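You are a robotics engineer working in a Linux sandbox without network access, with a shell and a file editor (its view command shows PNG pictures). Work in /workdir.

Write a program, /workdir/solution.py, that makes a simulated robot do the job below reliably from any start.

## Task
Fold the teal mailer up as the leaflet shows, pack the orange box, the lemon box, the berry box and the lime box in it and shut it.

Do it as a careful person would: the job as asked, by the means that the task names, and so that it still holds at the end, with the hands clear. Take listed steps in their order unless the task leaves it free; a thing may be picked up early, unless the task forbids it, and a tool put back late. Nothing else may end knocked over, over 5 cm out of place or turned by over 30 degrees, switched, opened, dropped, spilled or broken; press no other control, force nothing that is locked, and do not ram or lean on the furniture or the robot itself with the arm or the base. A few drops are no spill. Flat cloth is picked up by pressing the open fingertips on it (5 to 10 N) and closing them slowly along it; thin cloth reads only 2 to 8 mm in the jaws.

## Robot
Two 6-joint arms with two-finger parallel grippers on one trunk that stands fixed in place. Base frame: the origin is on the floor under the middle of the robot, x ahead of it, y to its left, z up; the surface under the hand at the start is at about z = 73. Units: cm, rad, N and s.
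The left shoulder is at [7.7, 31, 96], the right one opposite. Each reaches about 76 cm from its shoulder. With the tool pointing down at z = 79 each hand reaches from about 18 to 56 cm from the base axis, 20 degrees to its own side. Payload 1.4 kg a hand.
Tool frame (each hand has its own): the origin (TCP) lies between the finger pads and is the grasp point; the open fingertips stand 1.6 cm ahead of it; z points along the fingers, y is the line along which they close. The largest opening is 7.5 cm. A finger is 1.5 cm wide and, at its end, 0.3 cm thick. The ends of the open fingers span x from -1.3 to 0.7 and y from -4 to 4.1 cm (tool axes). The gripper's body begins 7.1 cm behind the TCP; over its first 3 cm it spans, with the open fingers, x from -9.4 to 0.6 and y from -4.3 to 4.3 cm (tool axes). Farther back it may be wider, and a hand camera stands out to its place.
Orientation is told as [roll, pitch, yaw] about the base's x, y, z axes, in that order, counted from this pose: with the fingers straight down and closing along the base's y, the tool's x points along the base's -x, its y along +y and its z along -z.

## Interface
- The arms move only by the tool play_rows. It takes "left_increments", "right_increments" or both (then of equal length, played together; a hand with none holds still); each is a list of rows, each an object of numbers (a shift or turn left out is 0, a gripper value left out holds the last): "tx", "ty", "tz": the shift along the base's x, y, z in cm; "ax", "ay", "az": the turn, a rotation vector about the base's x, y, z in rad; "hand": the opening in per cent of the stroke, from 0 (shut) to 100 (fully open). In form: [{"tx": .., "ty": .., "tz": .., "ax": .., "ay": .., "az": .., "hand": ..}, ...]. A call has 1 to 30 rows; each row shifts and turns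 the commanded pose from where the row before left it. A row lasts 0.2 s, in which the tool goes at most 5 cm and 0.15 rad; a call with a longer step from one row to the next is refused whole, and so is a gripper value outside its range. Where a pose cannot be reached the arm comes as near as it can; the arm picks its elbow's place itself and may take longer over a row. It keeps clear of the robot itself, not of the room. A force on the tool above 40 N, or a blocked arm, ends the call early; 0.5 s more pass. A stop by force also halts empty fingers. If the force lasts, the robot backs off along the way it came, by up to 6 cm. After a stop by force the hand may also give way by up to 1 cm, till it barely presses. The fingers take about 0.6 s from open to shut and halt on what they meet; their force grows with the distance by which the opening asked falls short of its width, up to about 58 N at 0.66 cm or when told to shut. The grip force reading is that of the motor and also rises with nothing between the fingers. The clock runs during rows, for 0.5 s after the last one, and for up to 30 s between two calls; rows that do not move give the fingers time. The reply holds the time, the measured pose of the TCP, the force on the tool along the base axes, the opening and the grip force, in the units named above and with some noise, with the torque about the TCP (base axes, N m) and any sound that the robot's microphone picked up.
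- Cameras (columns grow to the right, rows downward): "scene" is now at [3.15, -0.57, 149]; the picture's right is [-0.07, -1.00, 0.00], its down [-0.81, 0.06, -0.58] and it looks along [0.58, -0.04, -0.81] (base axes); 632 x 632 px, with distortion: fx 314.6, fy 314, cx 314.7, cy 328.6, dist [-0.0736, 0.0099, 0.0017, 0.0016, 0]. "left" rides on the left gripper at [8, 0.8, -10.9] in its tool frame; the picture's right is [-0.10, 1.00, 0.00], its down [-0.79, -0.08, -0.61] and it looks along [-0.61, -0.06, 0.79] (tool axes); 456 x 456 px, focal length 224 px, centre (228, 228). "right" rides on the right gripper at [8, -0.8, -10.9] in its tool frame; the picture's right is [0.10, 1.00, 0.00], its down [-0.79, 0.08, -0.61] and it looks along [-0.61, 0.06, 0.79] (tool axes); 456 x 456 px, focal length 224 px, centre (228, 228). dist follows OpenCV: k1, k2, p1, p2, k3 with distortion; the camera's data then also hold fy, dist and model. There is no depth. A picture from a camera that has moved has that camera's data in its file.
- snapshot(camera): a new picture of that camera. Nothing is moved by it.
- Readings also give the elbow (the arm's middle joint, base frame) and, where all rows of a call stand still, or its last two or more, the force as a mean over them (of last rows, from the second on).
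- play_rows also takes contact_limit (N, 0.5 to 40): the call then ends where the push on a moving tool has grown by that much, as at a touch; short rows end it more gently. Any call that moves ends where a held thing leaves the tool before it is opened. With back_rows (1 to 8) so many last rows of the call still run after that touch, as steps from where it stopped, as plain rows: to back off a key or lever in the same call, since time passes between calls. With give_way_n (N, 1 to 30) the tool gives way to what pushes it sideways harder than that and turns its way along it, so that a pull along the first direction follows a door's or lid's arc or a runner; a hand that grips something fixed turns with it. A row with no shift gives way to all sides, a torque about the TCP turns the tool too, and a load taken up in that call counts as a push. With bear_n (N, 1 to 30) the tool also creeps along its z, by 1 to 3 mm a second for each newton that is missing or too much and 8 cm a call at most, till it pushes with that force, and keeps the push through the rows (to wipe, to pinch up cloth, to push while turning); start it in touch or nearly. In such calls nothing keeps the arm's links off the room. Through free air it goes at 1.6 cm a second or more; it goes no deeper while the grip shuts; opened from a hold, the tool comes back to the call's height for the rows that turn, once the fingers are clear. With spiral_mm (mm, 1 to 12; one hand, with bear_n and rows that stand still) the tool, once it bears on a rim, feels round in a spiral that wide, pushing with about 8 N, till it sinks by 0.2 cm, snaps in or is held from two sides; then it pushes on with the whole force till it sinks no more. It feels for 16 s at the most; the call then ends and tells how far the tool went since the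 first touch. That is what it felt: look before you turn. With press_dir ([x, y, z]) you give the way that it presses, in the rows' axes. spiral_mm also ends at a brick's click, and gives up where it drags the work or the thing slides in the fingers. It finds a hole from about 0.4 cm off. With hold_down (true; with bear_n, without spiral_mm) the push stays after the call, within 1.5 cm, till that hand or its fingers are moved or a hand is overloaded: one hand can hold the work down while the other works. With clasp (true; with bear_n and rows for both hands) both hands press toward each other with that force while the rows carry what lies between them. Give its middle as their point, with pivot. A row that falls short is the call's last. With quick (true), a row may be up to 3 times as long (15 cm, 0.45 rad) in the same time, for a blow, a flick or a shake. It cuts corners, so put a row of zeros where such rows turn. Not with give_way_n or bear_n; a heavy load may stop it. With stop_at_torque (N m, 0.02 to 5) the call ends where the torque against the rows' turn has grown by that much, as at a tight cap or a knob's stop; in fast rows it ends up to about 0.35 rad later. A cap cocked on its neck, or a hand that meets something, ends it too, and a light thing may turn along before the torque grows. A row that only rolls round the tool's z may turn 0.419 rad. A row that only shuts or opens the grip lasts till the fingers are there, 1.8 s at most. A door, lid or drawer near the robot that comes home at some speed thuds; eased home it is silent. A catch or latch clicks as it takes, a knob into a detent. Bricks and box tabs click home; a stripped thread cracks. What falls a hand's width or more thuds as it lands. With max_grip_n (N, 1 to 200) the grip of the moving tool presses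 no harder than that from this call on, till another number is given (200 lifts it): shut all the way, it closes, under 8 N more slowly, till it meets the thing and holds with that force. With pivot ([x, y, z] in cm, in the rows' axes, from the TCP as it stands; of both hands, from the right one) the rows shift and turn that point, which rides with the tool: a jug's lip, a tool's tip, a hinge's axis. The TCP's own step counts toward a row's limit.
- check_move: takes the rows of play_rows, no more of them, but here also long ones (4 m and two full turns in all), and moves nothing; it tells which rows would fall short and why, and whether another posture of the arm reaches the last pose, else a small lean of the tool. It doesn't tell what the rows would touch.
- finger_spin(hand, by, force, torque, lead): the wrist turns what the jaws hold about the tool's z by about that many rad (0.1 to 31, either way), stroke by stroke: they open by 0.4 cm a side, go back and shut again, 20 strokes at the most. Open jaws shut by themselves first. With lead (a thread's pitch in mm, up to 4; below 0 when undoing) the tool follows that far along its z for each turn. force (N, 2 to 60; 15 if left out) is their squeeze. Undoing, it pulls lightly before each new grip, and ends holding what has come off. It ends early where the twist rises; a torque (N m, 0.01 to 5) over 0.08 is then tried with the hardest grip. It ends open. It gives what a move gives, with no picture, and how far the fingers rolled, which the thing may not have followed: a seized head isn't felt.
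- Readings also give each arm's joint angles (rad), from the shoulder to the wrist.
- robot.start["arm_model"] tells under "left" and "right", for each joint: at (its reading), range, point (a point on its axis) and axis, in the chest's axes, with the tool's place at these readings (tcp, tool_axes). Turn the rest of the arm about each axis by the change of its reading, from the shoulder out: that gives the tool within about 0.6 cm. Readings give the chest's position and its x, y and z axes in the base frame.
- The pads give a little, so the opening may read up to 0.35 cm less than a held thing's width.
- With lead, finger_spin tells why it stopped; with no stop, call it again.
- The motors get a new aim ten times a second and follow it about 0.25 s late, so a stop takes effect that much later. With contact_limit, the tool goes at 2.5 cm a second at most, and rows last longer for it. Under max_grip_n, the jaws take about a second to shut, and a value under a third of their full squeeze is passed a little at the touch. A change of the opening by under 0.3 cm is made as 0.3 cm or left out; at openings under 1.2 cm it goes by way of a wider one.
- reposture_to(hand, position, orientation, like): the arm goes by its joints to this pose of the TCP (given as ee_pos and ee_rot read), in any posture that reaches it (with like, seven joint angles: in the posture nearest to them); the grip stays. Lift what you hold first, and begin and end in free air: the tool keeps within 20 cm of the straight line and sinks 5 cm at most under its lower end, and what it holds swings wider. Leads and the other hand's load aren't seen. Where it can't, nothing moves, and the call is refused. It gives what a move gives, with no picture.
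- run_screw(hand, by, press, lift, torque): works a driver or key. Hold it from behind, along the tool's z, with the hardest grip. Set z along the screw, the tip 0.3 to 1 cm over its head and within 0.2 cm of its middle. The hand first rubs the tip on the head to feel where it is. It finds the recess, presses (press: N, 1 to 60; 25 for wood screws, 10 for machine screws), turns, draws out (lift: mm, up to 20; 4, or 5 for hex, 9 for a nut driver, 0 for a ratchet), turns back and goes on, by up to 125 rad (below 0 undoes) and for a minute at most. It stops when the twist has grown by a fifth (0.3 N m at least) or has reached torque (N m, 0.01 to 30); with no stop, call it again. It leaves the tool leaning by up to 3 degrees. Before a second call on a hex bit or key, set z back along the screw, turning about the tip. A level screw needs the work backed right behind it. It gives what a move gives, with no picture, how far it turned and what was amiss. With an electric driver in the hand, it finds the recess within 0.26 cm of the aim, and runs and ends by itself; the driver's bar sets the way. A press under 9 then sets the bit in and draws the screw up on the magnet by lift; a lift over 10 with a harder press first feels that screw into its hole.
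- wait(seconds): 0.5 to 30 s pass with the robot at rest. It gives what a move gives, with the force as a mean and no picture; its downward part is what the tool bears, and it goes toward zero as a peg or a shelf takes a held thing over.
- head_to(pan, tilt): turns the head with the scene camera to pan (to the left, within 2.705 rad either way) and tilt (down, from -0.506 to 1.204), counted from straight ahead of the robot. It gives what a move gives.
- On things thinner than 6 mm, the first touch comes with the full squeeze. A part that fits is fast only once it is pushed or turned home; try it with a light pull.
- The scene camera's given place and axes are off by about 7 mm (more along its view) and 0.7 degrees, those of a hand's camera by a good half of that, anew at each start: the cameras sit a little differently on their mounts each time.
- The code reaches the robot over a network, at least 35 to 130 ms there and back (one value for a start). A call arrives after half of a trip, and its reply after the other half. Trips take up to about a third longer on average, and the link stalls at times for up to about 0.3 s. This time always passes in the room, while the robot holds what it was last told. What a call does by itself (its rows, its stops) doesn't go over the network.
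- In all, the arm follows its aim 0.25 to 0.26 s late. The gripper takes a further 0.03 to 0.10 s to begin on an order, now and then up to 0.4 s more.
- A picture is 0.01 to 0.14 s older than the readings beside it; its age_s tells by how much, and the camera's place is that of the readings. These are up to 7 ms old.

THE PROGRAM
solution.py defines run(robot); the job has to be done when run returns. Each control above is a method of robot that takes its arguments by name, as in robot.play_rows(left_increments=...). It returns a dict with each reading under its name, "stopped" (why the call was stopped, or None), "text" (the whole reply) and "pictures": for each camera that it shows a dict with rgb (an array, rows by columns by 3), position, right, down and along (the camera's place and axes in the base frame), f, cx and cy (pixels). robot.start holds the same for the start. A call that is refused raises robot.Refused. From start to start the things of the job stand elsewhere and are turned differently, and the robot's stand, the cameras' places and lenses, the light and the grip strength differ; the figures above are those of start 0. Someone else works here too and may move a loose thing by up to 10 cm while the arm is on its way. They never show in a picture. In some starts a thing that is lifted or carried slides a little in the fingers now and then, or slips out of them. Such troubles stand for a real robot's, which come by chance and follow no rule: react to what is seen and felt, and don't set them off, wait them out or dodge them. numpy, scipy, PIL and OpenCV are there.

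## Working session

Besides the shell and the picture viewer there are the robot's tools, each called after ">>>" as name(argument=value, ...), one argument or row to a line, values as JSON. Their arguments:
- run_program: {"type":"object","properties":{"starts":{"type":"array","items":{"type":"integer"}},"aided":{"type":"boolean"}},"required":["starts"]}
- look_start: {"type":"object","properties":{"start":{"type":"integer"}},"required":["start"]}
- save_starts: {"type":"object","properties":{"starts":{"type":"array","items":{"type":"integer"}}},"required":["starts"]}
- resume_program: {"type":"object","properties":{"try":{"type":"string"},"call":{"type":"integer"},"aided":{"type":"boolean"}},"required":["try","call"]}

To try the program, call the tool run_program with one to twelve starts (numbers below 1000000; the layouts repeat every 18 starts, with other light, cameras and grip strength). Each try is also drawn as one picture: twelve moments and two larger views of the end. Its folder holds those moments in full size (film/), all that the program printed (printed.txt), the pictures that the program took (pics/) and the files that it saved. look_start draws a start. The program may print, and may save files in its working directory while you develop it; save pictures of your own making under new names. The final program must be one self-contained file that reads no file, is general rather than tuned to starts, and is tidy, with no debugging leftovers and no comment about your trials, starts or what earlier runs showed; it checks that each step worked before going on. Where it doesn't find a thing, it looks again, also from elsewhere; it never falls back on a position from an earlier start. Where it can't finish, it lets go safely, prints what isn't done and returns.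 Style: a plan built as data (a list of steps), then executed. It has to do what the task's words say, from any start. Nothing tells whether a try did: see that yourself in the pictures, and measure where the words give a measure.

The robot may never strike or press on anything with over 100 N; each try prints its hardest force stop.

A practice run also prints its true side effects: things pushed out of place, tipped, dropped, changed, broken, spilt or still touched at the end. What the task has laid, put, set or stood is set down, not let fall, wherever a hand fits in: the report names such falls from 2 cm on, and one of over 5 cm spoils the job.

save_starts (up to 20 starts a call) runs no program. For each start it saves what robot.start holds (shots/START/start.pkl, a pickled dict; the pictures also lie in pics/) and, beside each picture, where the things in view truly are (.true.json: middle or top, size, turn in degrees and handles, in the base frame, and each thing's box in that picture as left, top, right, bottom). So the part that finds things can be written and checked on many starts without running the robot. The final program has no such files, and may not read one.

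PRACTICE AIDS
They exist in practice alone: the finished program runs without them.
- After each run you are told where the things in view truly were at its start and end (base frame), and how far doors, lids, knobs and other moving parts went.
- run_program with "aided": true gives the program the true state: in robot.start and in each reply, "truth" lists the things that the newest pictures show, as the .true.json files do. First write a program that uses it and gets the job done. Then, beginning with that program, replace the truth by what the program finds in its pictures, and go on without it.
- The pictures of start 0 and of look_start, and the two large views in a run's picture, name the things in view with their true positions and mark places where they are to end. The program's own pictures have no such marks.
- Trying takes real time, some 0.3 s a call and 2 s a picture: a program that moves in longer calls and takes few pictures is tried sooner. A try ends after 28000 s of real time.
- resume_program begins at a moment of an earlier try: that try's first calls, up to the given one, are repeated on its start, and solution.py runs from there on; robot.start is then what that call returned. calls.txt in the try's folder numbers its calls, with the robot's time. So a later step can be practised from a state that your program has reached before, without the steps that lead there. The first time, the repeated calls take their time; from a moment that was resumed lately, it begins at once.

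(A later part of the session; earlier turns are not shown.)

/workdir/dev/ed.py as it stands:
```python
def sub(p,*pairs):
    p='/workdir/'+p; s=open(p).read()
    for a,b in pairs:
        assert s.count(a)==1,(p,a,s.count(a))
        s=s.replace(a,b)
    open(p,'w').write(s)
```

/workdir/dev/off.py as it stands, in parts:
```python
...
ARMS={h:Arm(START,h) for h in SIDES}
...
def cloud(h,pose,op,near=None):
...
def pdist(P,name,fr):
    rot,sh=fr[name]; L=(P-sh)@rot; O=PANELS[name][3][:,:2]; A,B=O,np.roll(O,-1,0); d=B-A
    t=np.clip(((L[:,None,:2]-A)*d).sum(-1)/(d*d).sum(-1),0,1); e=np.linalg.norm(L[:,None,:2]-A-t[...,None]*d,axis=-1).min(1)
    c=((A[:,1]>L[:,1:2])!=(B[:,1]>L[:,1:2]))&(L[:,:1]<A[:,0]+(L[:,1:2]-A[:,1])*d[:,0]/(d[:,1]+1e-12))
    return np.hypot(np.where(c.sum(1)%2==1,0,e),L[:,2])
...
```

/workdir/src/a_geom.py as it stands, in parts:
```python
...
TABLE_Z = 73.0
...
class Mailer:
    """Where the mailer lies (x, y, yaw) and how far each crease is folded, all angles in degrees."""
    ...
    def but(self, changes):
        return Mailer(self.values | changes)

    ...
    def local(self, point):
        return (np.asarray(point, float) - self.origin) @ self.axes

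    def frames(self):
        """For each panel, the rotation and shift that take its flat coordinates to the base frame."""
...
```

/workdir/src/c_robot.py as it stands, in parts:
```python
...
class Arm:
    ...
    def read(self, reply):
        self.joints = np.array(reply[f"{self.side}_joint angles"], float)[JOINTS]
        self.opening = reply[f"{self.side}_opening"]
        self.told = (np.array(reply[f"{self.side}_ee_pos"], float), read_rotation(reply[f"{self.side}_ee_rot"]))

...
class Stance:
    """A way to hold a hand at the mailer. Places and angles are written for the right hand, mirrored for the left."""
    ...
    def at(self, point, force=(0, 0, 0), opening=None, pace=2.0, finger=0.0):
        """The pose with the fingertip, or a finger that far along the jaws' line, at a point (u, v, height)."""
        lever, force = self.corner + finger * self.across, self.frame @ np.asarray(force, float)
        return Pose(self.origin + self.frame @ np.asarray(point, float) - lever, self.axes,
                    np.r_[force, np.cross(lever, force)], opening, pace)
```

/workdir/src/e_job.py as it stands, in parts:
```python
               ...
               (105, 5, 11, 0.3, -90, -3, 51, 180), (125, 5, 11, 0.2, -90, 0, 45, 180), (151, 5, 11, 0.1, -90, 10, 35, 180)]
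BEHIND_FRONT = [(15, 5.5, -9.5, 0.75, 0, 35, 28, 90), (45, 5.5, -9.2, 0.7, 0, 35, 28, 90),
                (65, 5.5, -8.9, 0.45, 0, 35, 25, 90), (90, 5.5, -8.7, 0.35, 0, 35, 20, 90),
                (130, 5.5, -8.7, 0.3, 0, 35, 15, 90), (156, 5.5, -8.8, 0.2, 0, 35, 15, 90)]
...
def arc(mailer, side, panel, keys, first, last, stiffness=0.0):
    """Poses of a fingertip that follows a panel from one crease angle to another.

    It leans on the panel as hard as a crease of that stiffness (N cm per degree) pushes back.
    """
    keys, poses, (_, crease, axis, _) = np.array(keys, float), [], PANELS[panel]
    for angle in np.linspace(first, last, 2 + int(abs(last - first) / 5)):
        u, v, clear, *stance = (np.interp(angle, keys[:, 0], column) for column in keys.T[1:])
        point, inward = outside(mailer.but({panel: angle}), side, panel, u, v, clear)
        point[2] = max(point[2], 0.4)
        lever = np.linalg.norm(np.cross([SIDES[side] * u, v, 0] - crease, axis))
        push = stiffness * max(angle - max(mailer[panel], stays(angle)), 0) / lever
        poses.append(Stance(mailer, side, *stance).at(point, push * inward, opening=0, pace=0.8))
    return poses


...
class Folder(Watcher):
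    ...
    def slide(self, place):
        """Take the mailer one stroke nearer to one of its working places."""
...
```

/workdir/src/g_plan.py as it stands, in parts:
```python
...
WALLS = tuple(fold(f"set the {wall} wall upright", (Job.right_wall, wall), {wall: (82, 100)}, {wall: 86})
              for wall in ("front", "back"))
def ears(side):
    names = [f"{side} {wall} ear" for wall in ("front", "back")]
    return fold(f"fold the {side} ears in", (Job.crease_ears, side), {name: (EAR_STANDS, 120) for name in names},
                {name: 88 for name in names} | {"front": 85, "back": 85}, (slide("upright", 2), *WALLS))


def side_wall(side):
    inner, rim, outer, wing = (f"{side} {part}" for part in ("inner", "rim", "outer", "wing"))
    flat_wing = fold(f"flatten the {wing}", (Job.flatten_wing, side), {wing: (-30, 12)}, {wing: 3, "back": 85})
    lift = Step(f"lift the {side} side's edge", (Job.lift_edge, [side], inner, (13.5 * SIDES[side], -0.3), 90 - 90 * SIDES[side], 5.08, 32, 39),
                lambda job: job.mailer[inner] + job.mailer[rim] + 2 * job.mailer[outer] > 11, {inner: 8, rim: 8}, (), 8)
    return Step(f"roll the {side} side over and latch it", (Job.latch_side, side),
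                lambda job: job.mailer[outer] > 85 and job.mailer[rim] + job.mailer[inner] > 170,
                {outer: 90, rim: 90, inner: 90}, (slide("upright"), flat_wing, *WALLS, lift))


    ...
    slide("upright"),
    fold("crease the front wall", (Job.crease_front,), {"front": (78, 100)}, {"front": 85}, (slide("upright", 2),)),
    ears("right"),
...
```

```bash
cd /workdir && cat dev/harness.py dev/rec.py dev/mk.sh dev/peek.py dev/lab.py dev/show.py dev/film.py dev/dry.py
```

```text
import sys
GAUGE=[0,np.zeros(3),np.zeros(3)]
def gauged(t):
    t={k:v for k,v in t.items() if k!='tilt'}; p=about(UP,GAUGE[0])@(np.array([t['x'],t['y'],0])-GAUGE[1])+GAUGE[2]
    return Mailer(t|dict(x=p[0],y=p[1],yaw=t['yaw']+GAUGE[0]))
_calibrate=calibrate
def calibrate(rig,sightings):
    m,mi=_calibrate(rig,sightings)
    if TRUTH:
        GAUGE[:]=wrap(m['yaw']-TRUTH['yaw']),np.array([TRUTH['x'],TRUTH['y'],0]),np.array([m['x'],m['y'],0])
    say('cal',[(len(k),round(float(np.median(abs(k))),2)) if len(k) else 0 for k in mi],np.round(GAUGE[0],1),(GAUGE[2]-GAUGE[1]).round(1))
    return m,mi
def say(*a):
    with open('log.txt','a') as f: print(*a,file=f)
_fit=globals().get('fit_mailer'); LAST={}
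def fit_mailer(views,mailer,expected):
    with open('see.pkl','ab') as f: pickle.dump(dict(n=ROBOT[0].n,tag=TAG[0],before=mailer.values,expected=expected,truth=gauged(TRUTH).values if TRUTH else None),f)
    m=gauged(TRUTH) if CHEAT else _fit(views,mailer,expected)
    ch={k:v for k,v in m.values.items() if abs(v-LAST.get(k,0))>(0.3 if k in 'xy' else 1.5) or k in expected}; LAST.update(m.values)
    s=' '.join(f'{ab(k)}={x:.{1 if k in "xy" else 0}f}' for k,x in ch.items())
    if TRUTH and not CHEAT:
        FRESH={k for f in SEEN[-3:] for k in f}
        t=gauged(TRUTH); s+=' ERR '+' '.join(f'{ab(k)}{wrap(m[k]-x):+.{1 if k in ("x","y","yaw") else 0}f}' for k,x in t.values.items() if k in FRESH and abs(wrap(m[k]-x))>(0.25 if k in 'xy' else 1 if k=='yaw' else 4))
    say('     ->',s); return m
def flat(o):
    if type(o).__name__ in('Job','Rig','Arm','Chain','Mailer','Pose','Table'): return ('@',type(o).__name__,{k:flat(v) if k!='sightings' else [0]*len(v) for k,v in o.__dict__.items() if k not in('robot','reply','scene')})
    if type(o).__name__=='Box': return ('#',*o)
    if isinstance(o,dict): return {k:flat(v) for k,v in o.items()}
    if isinstance(o,list): return [flat(v) for v in o]
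    return o
def unflat(o):
    if isinstance(o,tuple) and o and isinstance(o[0],str) and o[0]=='#': return Box(*o[1:])
    if isinstance(o,tuple) and len(o)==3 and isinstance(o[0],str) and o[0]=='@':
        x=object.__new__(globals()[o[1]]); x.__dict__.update({k:unflat(v) for k,v in o[2].items()}); return x
    if isinstance(o,dict): return {k:unflat(v) for k,v in o.items()}
    if isinstance(o,list): return [unflat(v) for v in o]
    return o
ROBOT=[None]; SUM=[]
def _wrap(name):
    f=getattr(Job,name)
    def g(job,*a):
        TAG[0]=' '.join([name,*[x for x in a if isinstance(x,str)]]); SUM.append(TAG[0])
        say(f"[c{ROBOT[0].n} t{job.rig.reply['time_s']:.0f}]",TAG[0])
        try: return f(job,*a)
        except Exception as e:
            t=ROBOT[0].last['text'] if hasattr(ROBOT[0],'last') else ''; i=t.find('out of reach')
            say('     !!',f'c{ROBOT[0].n}',str(e)[:60],t[i:i+200].split('\n')[0] if i>=0 else ''); raise
    g.__name__=name; return g
_move=Rig.move
def move(rig,side,*poses,**o):
    _move(rig,side,*poses,**o)
    if TAG[0].startswith('lift_edge') and len(poses)>2:
        a=rig.arms[side]; t=truth_of(rig.reply); k=TAG[0][10:]
        with open('log.txt','a') as f: print('  o%.2f z%.2f a%.0f'%(a.opening,a.pose.tip[2]-a.goal.tip[2],t.get(k,np.nan)),end='',file=f)
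Rig.move=move
_done={}
def _patch(step):
    act,*a=step.action
    return step._replace(action=(_done.setdefault(act.__name__,_wrap(act.__name__)),*a),needs=tuple(map(_patch,step.needs)))
def run(robot):
    import zlib,collections
    ck=pickle.loads(zlib.decompress(base64.b64decode(CK))) if CK else None
    robot=ROBOT[0]=Counting(robot,ck['n'] if ck else 0); first=0
    if ck:
        job=unflat(ck['job']); job.rig.robot=robot; job.rig.reply=robot.start; first=ck['k']; GAUGE[:]=ck['gauge']; TRUTH.update(ck['truth']); BOXT.update(ck['boxt']); job.scene=job.rig.look('scene')
    else: job=Job(robot)
    t0=time.process_time()
    for k,step in list(enumerate(PLAN))[first:STOP]:
        open(f'ck{k}.pkl','wb').write(zlib.compress(pickle.dumps(dict(n=robot.n,k=k,job=flat(job),gauge=GAUGE,truth=TRUTH,boxt=BOXT))))
        say(f'== {k} c{robot.n}')
        try: carry_out(job,_patch(step))
        except (Trouble,robot.Refused) as e:
            print('FAILED',k,e); say('FAILED',k,e); break
    else:
        k=len(PLAN[:STOP]); open(f'ck{k}.pkl','wb').write(zlib.compress(pickle.dumps(dict(n=robot.n,k=k,job=flat(job),gauge=GAUGE,truth=TRUTH,boxt=BOXT)))); print('DONE',k)
    job.rest(*SIDES)
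    print('c',robot.n,'cpu %.0f'%(time.process_time()-t0),{k:n for k,n in collections.Counter(SUM).items() if n>1})


import pickle, time, base64
TRUTH={}; BOXT={}; REC=[]
SHORT={'front wall':'front','back wall':'back','lid':'lid','tuck flap':'tuck'}
for _s in SIDES:
    SHORT.update({f'{_s} front ear':f'{_s} front ear',f'{_s} back ear':f'{_s} back ear',f'{_s} outer wall':f'{_s} outer',f'{_s} wall top':f'{_s} rim',f'{_s} inner wall':f'{_s} inner',f'{_s} lid wing':f'{_s} wing'})
def truth_of(reply):
    v={}
    for t in reply.get('truth') or []:
        if t['name']=='teal mailer': v.update(x=t['centre'][0],y=t['centre'][1],yaw=t['yaw'],tilt=t['tilt'])
        elif t['name'][12:] in SHORT: v[SHORT[t['name'][12:]]]=t['now']
        elif t['name'].endswith(' box'): BOXT[t['name'][:-4]]=(*t['centre'],t['yaw'],t['tilt'])
    return v
def ab(k): return ''.join(w[0] for w in k.split()) if ' ' in k else k
def brief(v): return ' '.join(f'{ab(k)}={x:.{1 if k in "xy" else 0}f}' for k,x in v.items() if abs(x)>=2 or k=='y')
class Counting:
    def __init__(s,robot,n): s.robot,s.n,s.start,s.Refused=robot,n,robot.start,robot.Refused
    def __getattr__(s,k):
        f=getattr(s.robot,k)
        def g(**kw):
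            s.n+=1; r=f(**kw); TRUTH.update(truth_of(r)); s.last=r
            if r.get('stopped') and 'left the tool' not in r['stopped']: say('     STOP',s.n,r['text'][r['text'].find('out of reach'):][:170] if 'reach' in r['stopped'] else r['stopped'][:60],*[(r[h+'_ee_pos'],r[h+'_contact_force'],r[h+'_opening']) for h in SIDES if h+'_increments' in kw])
            if r.get('heard'): say('     heard',s.n,r['heard'])
            return r
        return g
TAG=['']; SEEN=[]
_look=Rig.look
def look(self,camera):
    v=_look(self,camera); p=self.robot.last['pictures'][camera]
    SEEN.append(list(truth_of(self.robot.last)))
    with open('rec.pkl','ab') as f:
        pickle.dump(dict(tag=TAG[0],n=self.robot.n,camera=camera,pic={k:x for k,x in p.items() if k!='rgb'},png=cv2.imencode('.png',p['rgb'])[1],joints=v.joints,told=v.told,
            position=v.position,axes=v.axes,truth=dict(TRUTH),seen=list(truth_of(self.robot.last)),boxes=dict(BOXT),errors=self.errors,
            tool={h:(a.pose.tip,a.pose.axes,a.opening) for h,a in self.arms.items()}),f)
    return v
Rig.look=look
#!/bin/sh
# mk.sh CHEAT STOP [run_dir_prefix step] ; extra code in dev/extra.py if EXTRA is set
cd /workdir
cat src/[a-y]_*.py dev/rec.py dev/harness.py > solution.py
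[ -n "$EXTRA" ] && cat $EXTRA >> solution.py
python3 - "$@" >> solution.py <<'P'
import sys,base64,glob,pickle,zlib
a=sys.argv; print('CHEAT=',a[1]); print('STOP=',a[2])
if len(a)>3:
    f=glob.glob(f'runs/{a[3]}/ck{a[4]}.pkl')[0]; b=open(f,'rb').read()
    print('CK=',repr(base64.b64encode(b).decode())); print(f,'call',pickle.loads(zlib.decompress(b))['n'],file=sys.stderr)
else: print('CK=None')
P
python3 -m py_compile solution.py
_move2=Rig.move
def move(rig,side,*poses,**o):
    if not TAG[0].startswith(PEEK[0]) or side not in PEEK[2]: return _move2(rig,side,*poses,**o)
    for k in range(0,len(poses),PEEK[1]):
        _move2(rig,side,*poses[k:k+PEEK[1]],**o); t={}; tag=TAG[0]; TAG[0]='peek'
        for c in PEEK[3]: rig.look(c); t.update(truth_of(rig.robot.last))
        TAG[0]=tag; a=rig.arms[side]; m=gauged(TRUTH)
        say('   ',rig.robot.n,side[0],m.local(a.pose.tip).round(1),((a.pose.tip-a.goal.tip)@m.axes).round(1),'o%.1f'%a.opening,(np.array(rig.reply[side+'_contact_force'])@m.axes).round(),brief({k:v for k,v in t.items() if len(PEEK)<5 or k in PEEK[4]}))
Rig.move=move
import pickle,sys,glob,time,json
for _f in sorted(glob.glob('/workdir/src/[a-y]_*.py')): exec(compile(open(_f).read(),_f,'exec'))
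def records(run):
    out=[]
    for d in sorted(glob.glob(f'/workdir/runs/{run}*')):
        try: f=open(d+'/rec.pkl','rb')
        except OSError: continue
        while True:
            try: r=pickle.load(f)
            except EOFError: break
            r['run']=d.split('/')[-1]; out.append(r)
    return out
def view_of(r):
    v=View(r['camera'],dict(r['pic'],rgb=cv2.imdecode(r['png'],1))); v.joints,v.told,v.position,v.axes=r['joints'],r['told'],r['position'],r['axes']; return v
def sheet(ims,cols,path='/tmp/g.png'):
    ims=list(ims); ims+=[ims[0]*0]*(-len(ims)%cols)
    cv2.imwrite(path,np.vstack([np.hstack(ims[i:i+cols]) for i in range(0,len(ims),cols)])[...,::-1])
def overlay(v,m,sc=1):
    im=cv2.resize(v.rgb,None,fx=sc,fy=sc,interpolation=cv2.INTER_CUBIC)
    for O in m.outlines().values():
        D=np.vstack([np.linspace(a,b,8) for a,b in zip(O,np.roll(O,-1,0))])
        if ((D-v.position)@v.axes[:,2]).min()>1: cv2.polylines(im,[np.round(((v.project(D)+.5)*sc-.5)*16).astype(np.int32)],True,(255,0,0),1,cv2.LINE_AA,4)
    return im
def ab(k): return ''.join(w[0] for w in k.split()) if ' ' in k else k
def sees(run):
    for d in sorted(glob.glob(f'/workdir/runs/{run}*')):
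        R={r['n']:r for r in records(d.split('/')[-1]) if r['run']==d.split('/')[-1]}
        try: f=open(d+'/see.pkl','rb')
        except OSError: continue
        while True:
            try: s=pickle.load(f)
            except EOFError: break
            s['recs']=[R[n] for n in range(s['n']-2,s['n']+1)]; s['fresh']={k for r in s['recs'] for k in r['seen']}; s['run']=d.split('/')[-1]
            yield s
def errs(m,s,lim=3):
    return ' '.join(f'{ab(k)}{wrap(m[k]-x):+.{2 if k in ("x","y") else 1 if k=="yaw" else 0}f}' for k,x in (s['truth'] or {}).items() if k in s['fresh'] and abs(wrap(m[k]-x))>(0.1 if k in 'xy' else 0.6 if k=='yaw' else lim))
def state(m): return ' '.join(f'{ab(k)}={x:.0f}' for k,x in m.values.items() if abs(x)>=3 and k not in PLACE)
def crops(views,m,size=400):
    out=[]
    for v in views:
        im=overlay(v,m,3) if m else cv2.resize(v.rgb,None,fx=3,fy=3,interpolation=cv2.INTER_CUBIC)
        P=np.vstack(list((m or M0).outlines().values())); p=v.project(P); c=(p.min(0)+p.max(0))/2*3; h=np.ptp(p,axis=0).max()*1.5+30
        im=cv2.resize(cv2.getRectSubPix(im,(int(2*h),)*2,tuple(c)),(size,size),interpolation=cv2.INTER_AREA)
        out.append(im if v.camera=='scene' else im[::-1,::-1])
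    return out
exec(open('/workdir/dev/lab.py').read())
# show.py run n... : refit and overlay
ims=[]; N=list(map(int,sys.argv[2:]))
for s in sees(sys.argv[1]):
    if any(abs(s['n']-n)<=1 for n in N):
        V=[view_of(r) for r in s['recs']]; m=fit_mailer(V,Mailer(s['before']),s['expected']); ims+=crops(V,m)
        print(s['n'],s['tag'],state(m),'ERR',errs(m,s),'| fresh',*[f"{ab(k)}={s['truth'][k]:.0f}" for k in s['fresh'] if k in('front','back','lid','tuck')])
sheet([(255*(i/255)**.75).astype(np.uint8) for i in ims],3)
exec(open('/workdir/dev/lab.py').read())
# film.py run camera n0 n1 step [cols size x0 y0 w]
a=sys.argv; R=[r for r in records(a[1]) if r['camera']==a[2] and int(a[3])<=r['n']<=int(a[4])][::int(a[5])]
cols,size,x0,y0,w=map(int,a[6:11]) if len(a)>6 else (5,260,212,210,208) if a[2]=='scene' else (5,260,0,0,456)
ims=[]
for r in R:
    im=cv2.resize(view_of(r).rgb[y0:y0+w,x0:x0+w],(size,size),interpolation=cv2.INTER_CUBIC); im=(255*(im/255)**.7).astype(np.uint8)
    cv2.putText(im,str(r['n']),(3,14),0,.5,(255,0,0),1); ims.append(im)
sheet(ims,cols)
exec(open('/workdir/dev/lab.py').read())
src=open('/workdir/dev/off.py').read(); exec(src[src.index("START="):src.index("import json,glob")])
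class FakeRobot:
    class Refused(Exception): pass
    start=START
    def wait(s,**k): return None
NOTES={}
def note(k,v): NOTES[k]=min(NOTES.get(k,99),v)
def play(self,tracks,holding=False,**o):
    count=max(len(r) for r in tracks.values()); job=JOB[0]
    for k in range(count):
        for side,rows in tracks.items():
            q,f,op=row_at(rows,(k+1)/count); a=self.arms[side]; a.wanted=a.joints=q; a.force=f
            if op is not None: a.opening=max(op,3.05 if job.carrying==side or o.get('max_grip_n')==15 and job.mode=='box' else 0) if job.mode!='lift' or op>=STROKE else op+2.8
            p=a.pose; lo,hi=a.chain.limits.T; lo=lo.copy(); lo[2]=.35; mg=np.degrees(np.minimum(q-lo,hi-q))
            if mg.min()<3: note(f'{side[0]}.j{mg.argmin()}',mg.min())
            b=min((p.tip+p.axes@pt)[0]-least for pt,least in BODY_LIMITS)
            w=p.tip+p.axes@[0,0,-21.6]
            if b<0 and abs(w[1])<30 and w[2]<99: note(f'{side[0]}.body',b)
        if k%2==0 and (SW[0] or k%6==0):
            Cs={h:cloud(h,a.pose,a.opening,a.joints)[0] for h,a in self.arms.items()}
            d=cKDTree(np.vstack(list(Cs['left'].values()))[::3]).query(np.vstack(list(Cs['right'].values()))[::3],distance_upper_bound=6)[0].min()
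            if d<4: note('hands'+'~'*SW[0],d)
            if SW[0]:
                for h in tracks:
                    P=np.vstack([c[::4] for c in Cs[h].values()]); P=P[(np.abs(job.mailer.local(P))<[22,27,22]).all(1)]
                    for m in job.states if len(P) else ():
                        fr=m.frames()
                        for n in PANELS:
                            d=pdist(P,n,fr).min()
                            if d<1.5: note(f'{h[0]}~{n}',d)
Rig.play=play; Rig.wait=lambda s,t:None; Rig.settle=lambda s,*a,**k:None; Rig.look=lambda s,c:None
_mb=Rig.move_both; SW=[0]; JOB=[None]
def mb(self,paths,**o):
    SW[0]=int(any(p[0].pace is None for p in paths.values())); _mb(self,paths,**o)
Rig.move_both=mb
Watcher.confirm=lambda s:None
def dry(x0,y0,only=None):
    job=JOB[0]=Job(FakeRobot()); job.table=T=object.__new__(Table); T.edges=(20,70,y0+37); T.top=np.ones((len(T.XS),len(T.YS)),bool)
    T.places={n:Mailer(dict(x=x,y=y0,yaw=-90.)) for n,x in (('first',x0),('flat',min(x0,35.5)),('upright',41.5))}
    job.mailer=T.places['first']; job.states=[job.mailer]; job.mode=''; job.rest(*SIDES); job.look_out(*SIDES)
    def do(step,force=False):
        if step.action[0] in (Job.survey,Job.clear) or step.done(job) and not force: return
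        for n in step.needs: do(n,n.action[0]==Job.right_wall and step.action==(Job.latch_side,'right'))
        act,*args=step.action; ex=step.expected if isinstance(step.expected,dict) else {}
        job.mode={Job.lift_edge:'lift',Job.pack:'box'}.get(act,'')
        if act==Job.pack:
            job.boxes[args[0]]=Box(np.array([38+10*(args[0] in('berry','lime')),y0+(28 if args[0] in('orange','berry') else -28),73.]),np.eye(3)); job.rest(*SIDES)
        NOTES.clear(); job.states=[job.mailer,job.mailer.but(ex)]
        if not only or act.__name__ in only:
            try: ex=ex|(act(job,*args) or {}); job.look_out(*SIDES)
            except (Trouble,StopIteration) as e: NOTES[str(e)]=0; job.touching.clear(); n=dict(NOTES); job.look_out(*SIDES); NOTES.clear(); NOTES.update(n)
        elif act==Job.slide: job.mailer=job.mailer.but({k:T.places[args[0]][k] for k in PLACE})
        if NOTES: print('  ',act.__name__,*args[:2],{k:round(float(v),1) for k,v in NOTES.items()})
        job.mailer=job.mailer.but(ex)
    print('x0,y0',x0,y0)
    for step in PLAN: do(step)
fit_lying=lambda v,m,n,b,r:(b,1); colour_maps=lambda v:None
if __name__=='__main__':
    for a in sys.argv[1].split():
        dry(*map(float,a.split(',')),only=sys.argv[2:])
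```

View /tmp/g.png

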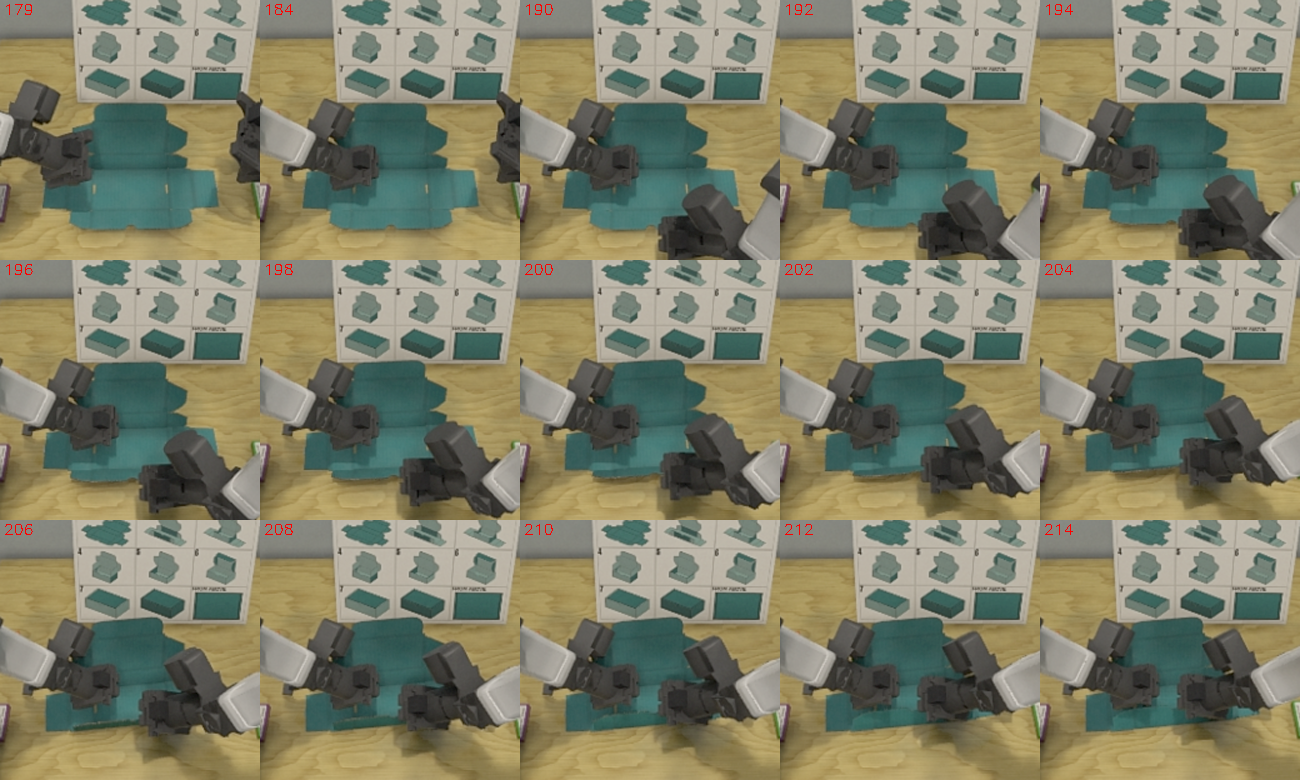

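```bash
cd /workdir && cat runs/081_start0/log.txt | cut -c1-160 | head -70; ls dev runs | head -150 | tr '\n' ' '
```

```text
== 9 c177
[c177 t310] crease_front
    184 l [-6.   0.9  0. ] [-0.4 -0.7 -0.4] o0.0 [-2. -3. 19.] x=41.0 y=-0.5 yaw=-90 back=79 front=16
    190 r [  4.7 -10.    1. ] [-0.2 -0.5 -0.3] o0.0 [ 1. -2. -3.] x=41.0 y=-0.6 yaw=-90 front=14 back=79
    192 r [ 4.7 -9.7  1.7] [-0.2 -0.5 -0.2] o0.0 [ 0. -2. -4.] x=41.0 y=-0.6 yaw=-90 front=24 back=79
    194 r [ 4.7 -9.3  2.5] [-0.2 -0.5 -0.1] o0.0 [ 1. -3. -2.] x=41.0 y=-0.6 yaw=-90 front=32 back=79
    196 r [ 4.7 -9.1  2.9] [ 0.  -0.6 -0.3] o0.0 [ 1. -2. -3.] x=41.2 y=-0.6 yaw=-89 front=38 back=79
    198 r [ 4.8 -8.7  3.2] [ 0.3 -0.7 -0.4] o0.0 [ 1. -4. -4.] x=41.4 y=-0.7 yaw=-88 front=42 back=79
    200 r [ 4.6 -8.5  3.5] [ 0.4 -0.8 -0.4] o0.0 [ 2. -4. -1.] x=41.6 y=-0.7 yaw=-86 front=47 back=79
    202 r [ 4.7 -8.3  3.6] [ 0.6 -1.  -0.5] o0.0 [ 2. -5.  1.] x=41.8 y=-0.8 yaw=-85 front=50 back=79
    204 r [ 4.4 -7.5  3.8] [ 0.4 -0.7 -0.4] o0.0 [ 2. -5.  2.] x=41.9 y=-0.8 yaw=-84 front=60 back=79
    206 r [ 4.2 -6.   4.2] [0.2 0.1 0. ] o0.0 [ 0. -3. -1.] x=42.0 y=-0.8 yaw=-84 front=79 back=79
    208 r [ 4.2 -5.3  4.3] [0.1 0.2 0.2] o0.0 [ 0. -5.  0.] x=42.0 y=-0.8 yaw=-84 front=90 back=79
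    210 r [ 4.3 -4.5  4.2] [0.1 0.4 0.3] o0.0 [ 2. -5.  2.] x=42.0 y=-0.8 yaw=-84 front=101 back=79
    212 r [ 4.3 -3.8  3.9] [-0.   0.5  0.3] o0.0 [-0. -4.  2.] x=42.0 y=-0.8 yaw=-84 front=114 back=79
    214 r [ 4.3 -3.2  3.6] [-0.1  0.6  0.3] o0.0 [ 0. -4.  2.] x=42.0 y=-0.8 yaw=-84 front=124 back=79
    216 r [ 4.3 -3.1  2.8] [-0.1  0.1  0.1] o0.0 [ 1. -3.  2.] x=42.0 y=-0.8 yaw=-84 front=132 back=79
    218 r [ 4.3 -2.8  2.5] [-0.2  0.1  0.3] o0.0 [ 1. -5.  5.] x=42.0 y=-0.8 yaw=-84 front=140 back=79
    221 r [ 4.2 -3.   2.7] [-0.2  0.   0.2] o0.0 [-0.  2. -0.] x=42.0 y=-0.8 yaw=-84 front=136 back=79
    223 r [ 4.2 -3.8  3.1] [-0.2 -0.3  0.1] o0.0 [-0.  2. -2.] x=42.0 y=-0.8 yaw=-84 front=119 back=79
    225 r [ 4.3 -4.5  3.3] [-0.  -0.5 -0.1] o0.0 [-0.  1. -1.] x=42.0 y=-0.8 yaw=-84 front=106 back=79
    227 r [ 4.3 -5.   3.7] [ 0.  -0.4 -0.1] o0.0 [-1.  2. -2.] x=42.0 y=-0.8 yaw=-84 front=96 back=79
    229 r [ 4.2 -5.4  4.1] [ 0.1 -0.1  0.1] o0.0 [-1.  1. -1.] x=42.0 y=-0.8 yaw=-84 front=89 back=79
    231 r [ 4.1 -5.8  4.4] [0.  0.1 0.2] o0.0 [-1.  1. -0.] x=42.0 y=-0.8 yaw=-84 front=83 back=79
    233 r [ 4.  -6.5  4.4] [0.  0.1 0.2] o0.0 [-1.  2. -1.] x=42.0 y=-0.8 yaw=-84 front=83 back=79
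    235 r [ 3.9 -7.3  4.3] [-0.  -0.   0.1] o0.0 [-1.  1. -2.] x=42.0 y=-0.8 yaw=-84 front=83 back=79
    237 r [ 3.7 -9.1  4.2] [-0.   0.   0.2] o0.0 [-1.  2. -0.] x=42.0 y=-0.8 yaw=-84 front=83 back=79
    239 r [ 3.5 -9.1 10.7] [-0.2  0.3  0.6] o0.0 [-2.  1. -1.] x=42.0 y=-0.8 yaw=-84 back=79 front=83
     -> front=88 back=81 lid=2 tuck=-12 lfe=2 lw=-4 rfe=-2 rr=2 rw=18 x=42.9 y=-0.5 yaw=-84 ERR lw-4
dev: an2.py base.py cal0.py crop.py dbg.py dims.py dry.py e1.py e2.py e3.py e4.py e5.py e6.py e7.py ed.py film.py fit0.py harness.py job.py k.py lab.py lib0.py mk.sh off.py peek.py rec.py show.py t_find.py util.py x1.py x10.py x2.py x3.py x4.py x5.py x6.py x7.py x8.py x9.py  runs: 002_start0 003_start9 004_start0 005_start0 006_start0 007_start0 008_start0 009_start0 010_start0 011_start0 012_start0 013_start5 014_start21 014_start5 015_start5 016_start5 017_start5 018_start5 019_start5 020_start5 021_start5 022_start5 023_start5 024_start5 025_start5 026_start5 027_start5 028_start5 029_start5 030_start5 031_start5 032_start5 033_start5 034_start5 035_start5 036_start5 037_start5 038_start5 039_start5 040_start5 041_start5 042_start5 043_start5 044_start5 045_start5 046_start5 047_start5 048_start5 049_start5 050_start5 051_start5 052_start5 053_start5 054_start5 055_start5 056_start5 057_start5 058_start5 059_start5 060_start5 061_start5 062_start5 063_start5 064_start5 065_start5 066_start5 067_start5 068_start5 069_start5 070_start5 071_start5 072_start5 073_start5 074_start5 075_start5 076_start1 076_start10 076_start11 076_start13 076_start15 076_start2 077_start0 077_start5 078_start0 078_start1 078_start11 078_start5 079_start0 080_start0 081_start0 
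```

```bash
cd /workdir && cat dev/off.py
```

```text
import pickle,sys
exec(''.join(open(f'/workdir/{f}').read() for f in ('src/a_geom.py','src/b_vision.py','src/c_robot.py','src/d_cal.py','src/e_job.py','dev/dbg.py')))
START=pickle.load(open('/workdir/shots/0/start.pkl','rb'))
ARMS={h:Arm(START,h) for h in SIDES}
from scipy.spatial import cKDTree
def _box(x0,x1,y0,y1,s0,s1,h=0.6):
    g=lambda a,b:np.linspace(a,b,max(2,int((b-a)/h)+1))
    P=np.stack(np.meshgrid(g(x0,x1),g(y0,y1),g(s0,s1),indexing='ij'),-1)
    k=np.zeros(P.shape[:3],bool); k[[0,-1]]=k[:,[0,-1]]=k[:,:,[0,-1]]=True
    return P[k]
def _finger():
    P=[]
    for s in np.arange(0,8.71,0.3):
        w=np.interp(s,[0,5.1,6.2,6.9],[1.1,4.6,6.6,9.9]); t=np.interp(s,[0,2,3.5,5,7,8.7],[.25,.55,1.0,1.7,2.7,2.9])
        for x in np.linspace(0.55-w,0.55,int(w/.35)+2): P+=[(x,0,s),(x,t,s)]
        for y in np.arange(.3,t,.35): P+=[(.55,y,s),(.55-w,y,s)]
    return np.array(P)
FING=_finger()
_a=np.linspace(0,2*np.pi,20,endpoint=False)
PARTS={'body':_box(-9.4,.6,-4.5,4.5,8.7,11.5),'motor':np.array([(-4.4+3*np.cos(a),3*np.sin(a),s) for a in _a for s in np.arange(11.5,19,1)]),
 'cam':np.vstack([_box(6.5,9.8,-2,2,11,14.2),_box(-1,7,-.4,.4,12.3,13)])}
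_sph=unit(np.random.default_rng(0).normal(size=(80,3)))
def cloud(h,pose,op,near=None):
    f=lambda P:pose.tip+(P*[1,1,-1])@pose.axes.T
    C={k:f(v) for k,v in PARTS.items()}
    F=np.vstack([FING+[0,op/2,0],FING*[1,-1,1]-[0,op/2,0]])
    C['tip']=f(F[F[:,2]<1.6]); C['fing']=f(F[F[:,2]>=1.6])
    q=ARMS[h].solve(pose,near,margin=0.0)
    if q is not None:
        p=ARMS[h].chain.links(q)[2]
        C['wrist']=np.vstack([c+3.8*_sph for c in (p[3],p[4],p[5],(p[3]+p[4])/2,(p[4]+p[5])/2)])
        C['arm']=np.vstack([p[k]+t*(p[k+1]-p[k])+3.5*_sph[:40] for k in (1,2) for t in np.linspace(0,1,8)])
    return C,q
def pdist(P,name,fr):
    rot,sh=fr[name]; L=(P-sh)@rot; O=PANELS[name][3][:,:2]; A,B=O,np.roll(O,-1,0); d=B-A
    t=np.clip(((L[:,None,:2]-A)*d).sum(-1)/(d*d).sum(-1),0,1); e=np.linalg.norm(L[:,None,:2]-A-t[...,None]*d,axis=-1).min(1)
    c=((A[:,1]>L[:,1:2])!=(B[:,1]>L[:,1:2]))&(L[:,:1]<A[:,0]+(L[:,1:2]-A[:,1])*d[:,0]/(d[:,1]+1e-12))
    return np.hypot(np.where(c.sum(1)%2==1,0,e),L[:,2])
def check(m,hands,tag='',lim=0.6,quiet=False):
    "hands: side -> (pose, opening)"
    fr=m.frames(); out=[]; Cs={}
    for h,(pose,op) in hands.items():
        C,q=cloud(h,pose,op); Cs[h]=C
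        if q is None: out.append(f'{h[0]}:UNREACH')
        else:
            lo,hi=ARMS[h].chain.limits.T; lo=lo.copy(); lo[2]=.35; mg=np.degrees(np.minimum(q-lo,hi-q))
            if mg.min()<8: out.append(f'{h[0]}:j{mg.argmin()}={mg.min():.0f}')
        for k,P in C.items():
            z=P[:,2].min()-TABLE_Z
            if k not in('tip','fing') and z<2 or k=='fing' and z<0.3: out.append(f'{h[0]}.{k}-table {z:.1f}')
            if k in('wrist','motor','body','cam'):
                d=np.hypot(np.maximum(P[:,0]-16,0),np.maximum(np.abs(P[:,2]-89)-1.5,0)).min()
                if d<3: out.append(f'{h[0]}.{k}-plate {d:.1f}')
            if k=='tip': continue
            for n in PANELS:
                d=pdist(P,n,fr).min()
                if d<lim: out.append(f"{h[0]}.{k}-{''.join(w[0] for w in n.split()) if ' ' in n else n} {d:.1f}")
    if len(Cs)==2:
        d=cKDTree(np.vstack(list(Cs['left'].values()))).query(np.vstack(list(Cs['right'].values())))[0].min()
        if d<4: out.append(f'HANDS {d:.1f}')
    if not quiet: print(tag,'; '.join(out) or 'ok')
    return Cs,out
def draw(scenes,path='/tmp/g.png',sc=7):
    rows=[]
    for m,hands in scenes:
        Cs,_=check(m,hands,quiet=True); row=[]
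        for ia,ib,ca,cb in((0,2,0,12),(1,2,0,12),(0,1,0,0)):
            im=np.full((46*sc if 0 else 40*sc,56*sc,3),255,np.uint8)
            px=lambda P:np.round(np.c_[(m.local(P)[:,ia]-ca+28)*sc,(20-m.local(P)[:,ib]+cb)*sc]).astype(np.int32)
            for h,C in Cs.items():
                for k,P in C.items():
                    if k!='arm':
                        for p in px(P): cv2.circle(im,tuple(map(int,p)),0,(200,0,0) if h=='left' else (0,0,200),-1)
            for O in m.outlines().values(): cv2.polylines(im,[px(O)],True,(0,130,0),1)
            row.append(im)
        rows.append(np.hstack(row))
    cv2.imwrite(path,np.vstack(rows)[...,::-1])
def hp(m,h,p,yaw=0,pitch=0,lean=0,toward=90,op=0,finger=0):
    return Stance(m,h,yaw,pitch,lean,toward).at(p,finger=finger),op
import json,glob
from PIL import Image
def loadpic(path):
    d=json.load(open(path[:-4]+'.json')); d['rgb']=np.array(Image.open(path).convert('RGB')); return d
def loadview(path,start,arms,near=None):
    cam=path[:-4].split('_')[-1]; pic=loadpic(path); v=View(cam,pic)
    if cam!='scene':
        p0=start['pictures'][cam]; v0=View(cam,p0); a=arms[cam]
        t,R=a.chain.pose(np.array(start[f'{cam}_joint angles'])[JOINTS])
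        Rm=R.T@v0.axes; pm=R.T@(v0.position-t)
        Rt=v.axes@Rm.T; a.joints,miss=a.chain.solve(v.position-Rt@pm,Rt,MIDDLE); a.lead=np.zeros(6); v.ride_on(a)
    return v
def overlay(v,m,sc=1):
    im=cv2.resize(v.rgb,None,fx=sc,fy=sc,interpolation=cv2.INTER_CUBIC)
    for O in m.outlines().values():
        D=np.vstack([np.linspace(a,b,8) for a,b in zip(O,np.roll(O,-1,0))])
        if ((D-v.position)@v.axes[:,2]).min()>1: cv2.polylines(im,[np.round(((v.project(D)+.5)*sc-.5)*16).astype(np.int32)],True,(255,0,0),1,cv2.LINE_AA,4)
    return im
class Fake:
    def __init__(s,start): s.start=start
```

```bash
cd /workdir && cat > dev/geo.py <<'E'
exec(open('/workdir/dev/lab.py').read())
src=open('/workdir/dev/off.py').read(); exec(src[src.index("START="):src.index("import json,glob")])
def allpts(h,pose,op,skip=()):
    C,q=cloud(h,pose,op); return np.vstack([v for k,v in C.items() if k not in skip]),q
def margin(h,q):
    if q is None: return -99
    lo,hi=ARMS[h].chain.limits.T; lo=lo.copy(); lo[2]=.35; return np.degrees(np.minimum(q-lo,hi-q)).min()
E
cat > /tmp/h1.py <<'E'
exec(open('/workdir/dev/geo.py').read())
m=Mailer(dict(x=41.5,y=-1,yaw=-90,back=85,front=14))
R=[allpts('right',p,0)[0][::2] for p in arc(m,'right','front',BEHIND_FRONT,15,156)[::5]]
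T=cKDTree(np.vstack(R)); frs=[m.but({'front':a}).frames() for a in range(60,153,13)]
res=[]
for yaw,pitch,u,v,op in itertools.product((0,-20,-45,-70,-90),(30,38,45),(5,6.5,8,9.5),(1.5,2.2,3,3.7),(3.5,5,7.5)):
    st=Stance(m,'left',yaw,pitch); p=st.at([u,v,.15])
    tips=m.local([p.tip+st.corner+k*(op/2+.15)*st.across for k in(-1,1)])
    if tips[:,1].max()>4.2 or tips[:,1].min()<0.2: continue
    P,q=allpts('left',p,op,('arm',)); P=P[::2]
    Q=P[P[:,2]<TABLE_Z+8]
    d1=min(pdist(Q,n,fr).min() for fr in frs for n in('front','left front ear'))
    d2=min(pdist(P,n,frs[0]).min() for n in('back','lid','left wing','left back ear','tuck'))
    d3=T.query(P,distance_upper_bound=8)[0].min()
    res.append((min(d1,d2+.3,(d3-2.5)),yaw,pitch,u,v,op,d1,d2,d3,margin('left',q),p.room))
for r in sorted(res)[::-1][:25]: print(np.round(r,1).tolist())
E
time python3 /tmp/h1.py
```

```text
[0.6, -90.0, 45.0, 9.5, 3.0, 7.5, 0.6, 0.8, 6.8, 51.1, 6.6]
[0.6, -90.0, 45.0, 9.5, 3.0, 5.0, 0.6, 0.8, 6.8, 51.1, 6.6]
[0.6, -90.0, 45.0, 9.5, 3.0, 3.5, 0.6, 0.8, 6.8, 51.1, 6.6]
[0.6, -90.0, 45.0, 8.0, 3.0, 7.5, 0.6, 0.8, 5.4, 53.8, 6.6]
[0.6, -90.0, 45.0, 8.0, 3.0, 5.0, 0.6, 0.8, 5.4, 53.8, 6.6]
[0.6, -90.0, 45.0, 8.0, 3.0, 3.5, 0.6, 0.8, 5.4, 53.8, 6.6]
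[0.6, -90.0, 45.0, 6.5, 3.0, 7.5, 0.6, 0.8, 3.9, 56.6, 6.6]
[0.6, -90.0, 45.0, 6.5, 3.0, 5.0, 0.6, 0.8, 3.9, 56.6, 6.6]
[0.6, -90.0, 45.0, 6.5, 3.0, 3.5, 0.6, 0.8, 3.9, 56.6, 6.6]
[0.5, -90.0, 38.0, 8.0, 2.2, 7.5, 0.6, 0.2, 5.4, 58.4, 7.8]
[0.5, -90.0, 38.0, 9.5, 2.2, 7.5, 0.6, 0.2, 7.0, 55.7, 7.8]
[0.5, -90.0, 38.0, 9.5, 2.2, 5.0, 0.6, 0.2, 7.0, 55.7, 7.8]
[0.5, -90.0, 38.0, 6.5, 2.2, 5.0, 0.6, 0.2, 3.9, 61.3, 7.8]
[0.5, -90.0, 38.0, 6.5, 2.2, 3.5, 0.6, 0.2, 3.9, 61.3, 7.8]
[0.5, -90.0, 38.0, 9.5, 2.2, 3.5, 0.6, 0.2, 7.0, 55.7, 7.8]
[0.5, -90.0, 38.0, 8.0, 2.2, 5.0, 0.6, 0.2, 5.4, 58.4, 7.8]
[0.5, -90.0, 38.0, 8.0, 2.2, 3.5, 0.6, 0.2, 5.4, 58.4, 7.8]
[0.5, -90.0, 38.0, 6.5, 2.2, 7.5, 0.6, 0.2, 3.9, 61.3, 7.8]
[0.4, -90.0, 45.0, 8.0, 3.7, 7.5, 1.1, 0.1, 5.5, 55.2, 7.3]
[0.4, -90.0, 45.0, 9.5, 3.7, 7.5, 1.1, 0.1, 6.9, 52.6, 7.3]
[0.4, -90.0, 45.0, 9.5, 3.7, 5.0, 1.1, 0.1, 6.9, 52.6, 7.3]
[0.4, -90.0, 45.0, 6.5, 3.7, 5.0, 1.1, 0.1, 3.9, 58.1, 7.3]
[0.4, -90.0, 45.0, 6.5, 3.7, 3.5, 1.1, 0.1, 3.9, 58.1, 7.3]
[0.4, -90.0, 45.0, 9.5, 3.7, 3.5, 1.1, 0.1, 6.9, 52.6, 7.3]
[0.4, -90.0, 45.0, 8.0, 3.7, 5.0, 1.1, 0.1, 5.5, 55.2, 7.3]
real	0m6.957s
user	0m7.025s
sys	0m0.153s
```

```bash
cd /workdir && for r in 077_start0 077_start5 078_start0 078_start5; do echo "# $r"; grep -A2 "lift_edge" runs/$r/log.txt | grep -v "^--" | grep -v "^\[c" | grep -v "^==" | cut -c1-200; done
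```

```text
# 077_start0
     -> front=0 x=35.0
     -> front=1
     -> front=12
FAILED 4 could not lift the front wall's edge
# 077_start5
     -> front=1 x=37.8
     -> front=21
     -> rw=22
# 078_start0
  o7.48 z-0.14 a0     STOP 90 stopped in row 3 (right hand): the force on the tool passed its limit at 40 N (the reading
     !! c90 Trouble('a move was cut short: stopped in row 3 (right hand): the force on the tool passed its limit at 40 N (the readings are from after the stop); t 
  o7.50 z-0.07 a1  o7.08 z-0.11 a1  o6.80 z-0.14 a17  o6.38 z-0.14 a31  o5.30 z-0.43 a22  o7.50 z0.13 a16     -> front=16
  o7.48 z-0.35 a0  o6.86 z-0.30 a0  o6.58 z-0.56 a15  o6.18 z-0.41 a30  o5.08 z-0.63 a39  o7.48 z-0.08 a18     -> rw=18
# 078_start5
  o7.48 z-0.04 a0  o7.19 z-0.03 a0  o4.43 z-0.39 a0  o7.50 z0.20 a0     -> front=0 x=36.2
  o7.49 z-0.02 a0  o6.86 z-0.02 a1  o6.78 z-0.11 a16  o5.12 z-0.34 a2  o3.65 z-0.88 a2  o7.50 z0.19 a2     -> front=2
  o7.48 z-0.03 a2  o7.31 z0.01 a2  o7.00 z-0.12 a18  o6.59 z-0.06 a34  o6.20 z-0.14 a46  o7.50 z-0.02 a22     -> front=22
  o7.48 z-0.28 a0  o6.58 z-0.19 a0  o6.49 z-0.54 a15  o6.17 z-0.40 a30  o5.52 z-0.39 a42  o7.50 z0.09 a21     -> rw=21
```

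```bash
cd /workdir && cat dev/ed.py && python3 - <<'E'
exec(open('dev/ed.py').read())
sub('src/e_job.py',
("""BEHIND_FRONT = [(15, 5.5, -9.5, 0.75, 0, 35, 28, 90), (45, 5.5, -9.2, 0.7, 0, 35, 28, 90),
                (65, 5.5, -8.9, 0.45, 0, 35, 25, 90), (90, 5.5, -8.7, 0.35, 0, 35, 20, 90),""",
"""BEHIND_FRONT = [(15, 5.5, -8.9, 1.4, 0, 35, 28, 90), (40, 5.5, -8.55, 0.9, 0, 35, 28, 90),
                (62, 5.5, -8.45, 0.4, 0, 35, 26, 90), (90, 5.5, -8.6, 0.35, 0, 35, 20, 90),"""),
("point[2] = max(point[2], 0.4)\n        lever","point[2] = max(point[2], 0.35)\n        lever"))
sub('src/g_plan.py',
("""(slide("upright", 2), *WALLS))""","""(slide("upright", 2),))"""),
("flat_wing, *WALLS, lift","flat_wing, lift"))
E
(cat dev/peek.py; echo "PEEK=('crease_front',3,['right'],['scene'],('x','y','yaw','front'))") > /tmp/x.py
EXTRA=/tmp/x.py sh dev/mk.sh 0 14 080_start0 9
```

```text
def sub(p,*pairs):
    p='/workdir/'+p; s=open(p).read()
    for a,b in pairs:
        assert s.count(a)==1,(p,a,s.count(a))
        s=s.replace(a,b)
    open(p,'w').write(s)runs/080_start0/ck9.pkl call 176
```

>>> resume_program(
  try="080_start0",
  call=176,
  aided=true,
)

```text
start 0: the program ran to its end; ended at 627 s after 198 calls; force stops 1, the hardest at 40 N; side effects: none; picture: runs/082_start0/film.png
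truly, at the start (base frame, cm): teal mailer middle [37.1, -0.8, 73.1], turned -73.0 degrees; orange box middle [58.7, 29.6, 73.9], turned -70.0 degrees; teal mailer inside top [37.4, -0.7, 73.2], turned -73.0 degrees; lemon box middle [55.3, -36.3, 73.9], turned -177.0 degrees; berry box middle [52.1, 15.4, 74.1], turned 45.0 degrees; lime box middle [53.8, -25.6, 73.9], turned -147.0 degrees; teal mailer right front ear middle [33.1, -12.6, 73.1], turned to -0.0 degrees (shut 90.0, open 0.0); teal mailer right inner wall middle [41.8, -16.3, 73.1], turned to -0.0 degrees (shut 90.0, open 0.0); teal mailer right wall top middle [41.1, -13.7, 73.1], turned to -0.0 degrees (shut 90.0, open 0.0); teal mailer right outer wall middle [40.2, -11.1, 73.1], turned to -0.0 degrees (shut 90.0, open 0.0); teal mailer right back ear middle [47.0, -8.3, 73.1], turned to 0.0 degrees (shut 90.0, open 0.0); teal mailer front wall middle [30.0, -2.9, 73.1], turned to -0.0 degrees (shut 90.0, open 0.0); teal mailer back wall middle [44.1, 1.4, 73.1], turned to -0.0 degrees (shut 90.0, open 0.0); mill crank middle [44.0, 50.3, 76.1], turned -90.0 degrees; teal mailer right lid wing middle [54.0, -5.3, 73.1], turned to 0.0 degrees (shut 90.0, open 0.0); ring burr middle [38.5, 58.5, 74.3], turned -120.0 degrees
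truly, at the end (base frame, cm): teal mailer middle [41.9, -0.9, 73.1], turned -88.0 degrees; orange box middle [58.7, 29.6, 73.9], turned -70.0 degrees; teal mailer inside top [42.3, -0.9, 73.2], turned -88.0 degrees; lemon box middle [55.3, -36.3, 73.9], turned -177.0 degrees; berry box middle [37.5, 27.1, 73.9], turned 0.0 degrees; lime box middle [37.7, -28.4, 73.9], turned -180.0 degrees; cracked liner middle [44.5, -49.0, 81.7], turned 90.0 degrees; flask cup middle [42.5, -65.0, 89.6], turned -90.0 degrees; mill crank middle [44.0, 50.3, 76.1], turned -90.0 degrees; ring burr middle [38.5, 58.5, 74.3], turned -120.0 degrees; domed thumb nut middle [50.0, 47.0, 75.0], turned 90.0 degrees; flask casing middle [42.5, -65.0, 80.5], turned -90.0 degrees; parts board middle [50.0, 50.0, 74.1], turned -90.0 degrees; setting wheel middle [50.0, 53.3, 74.4], turned 90.0 degrees; mill spindle middle [56.0, 53.5, 80.0], turned 90.0 degrees; teal mailer right inner wall middle [42.5, -17.1, 73.1], turned to 0.1 degrees (shut 90.0, open 0.0)
truly, parts that move: teal mailer right front ear turns from 90 (shut) to 0 (open) degrees: -0 at the start, -27.8 to 133 on the way, 62.8 at the end; teal mailer right inner wall turns from 90 (shut) to 0 (open) degrees: -0 at the start, -0 to 0.2 on the way, 0.1 at the end; teal mailer right wall top turns from 90 (shut) to 0 (open) degrees: -0 at the start, -0.1 to -0 on the way, -0.1 at the end; teal mailer right outer wall turns from 90 (shut) to 0 (open) degrees: -0 at the start, -0.7 to 0.3 on the way, 0 at the end; teal mailer right back ear turns from 90 (shut) to 0 (open) degrees: 0 at the start, -1.3 to 150.3 on the way, 78.3 at the end; teal mailer front wall turns from 90 (shut) to 0 (open) degrees: -0 at the start, -0 to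 148.9 on the way, 71.4 at the end; teal mailer back wall turns from 90 (shut) to 0 (open) degrees: -0 at the start, -0 to 82.1 on the way, 63.5 at the end; teal mailer right lid wing turns from 90 (shut) to 0 (open) degrees: 0 at the start, 0 to 20.5 on the way, 20.2 at the end
crease the front wall: a move was cut short: stopped in row 4 (right hand): the force on the tool passed its limit at 40 N (the readings are from after the stop); the commanded pose is now the measured one
FAILED 10 could not fold the right ears in
c 374 cpu 31 {'crease_front': 3, 'crease_ears right': 3}
```

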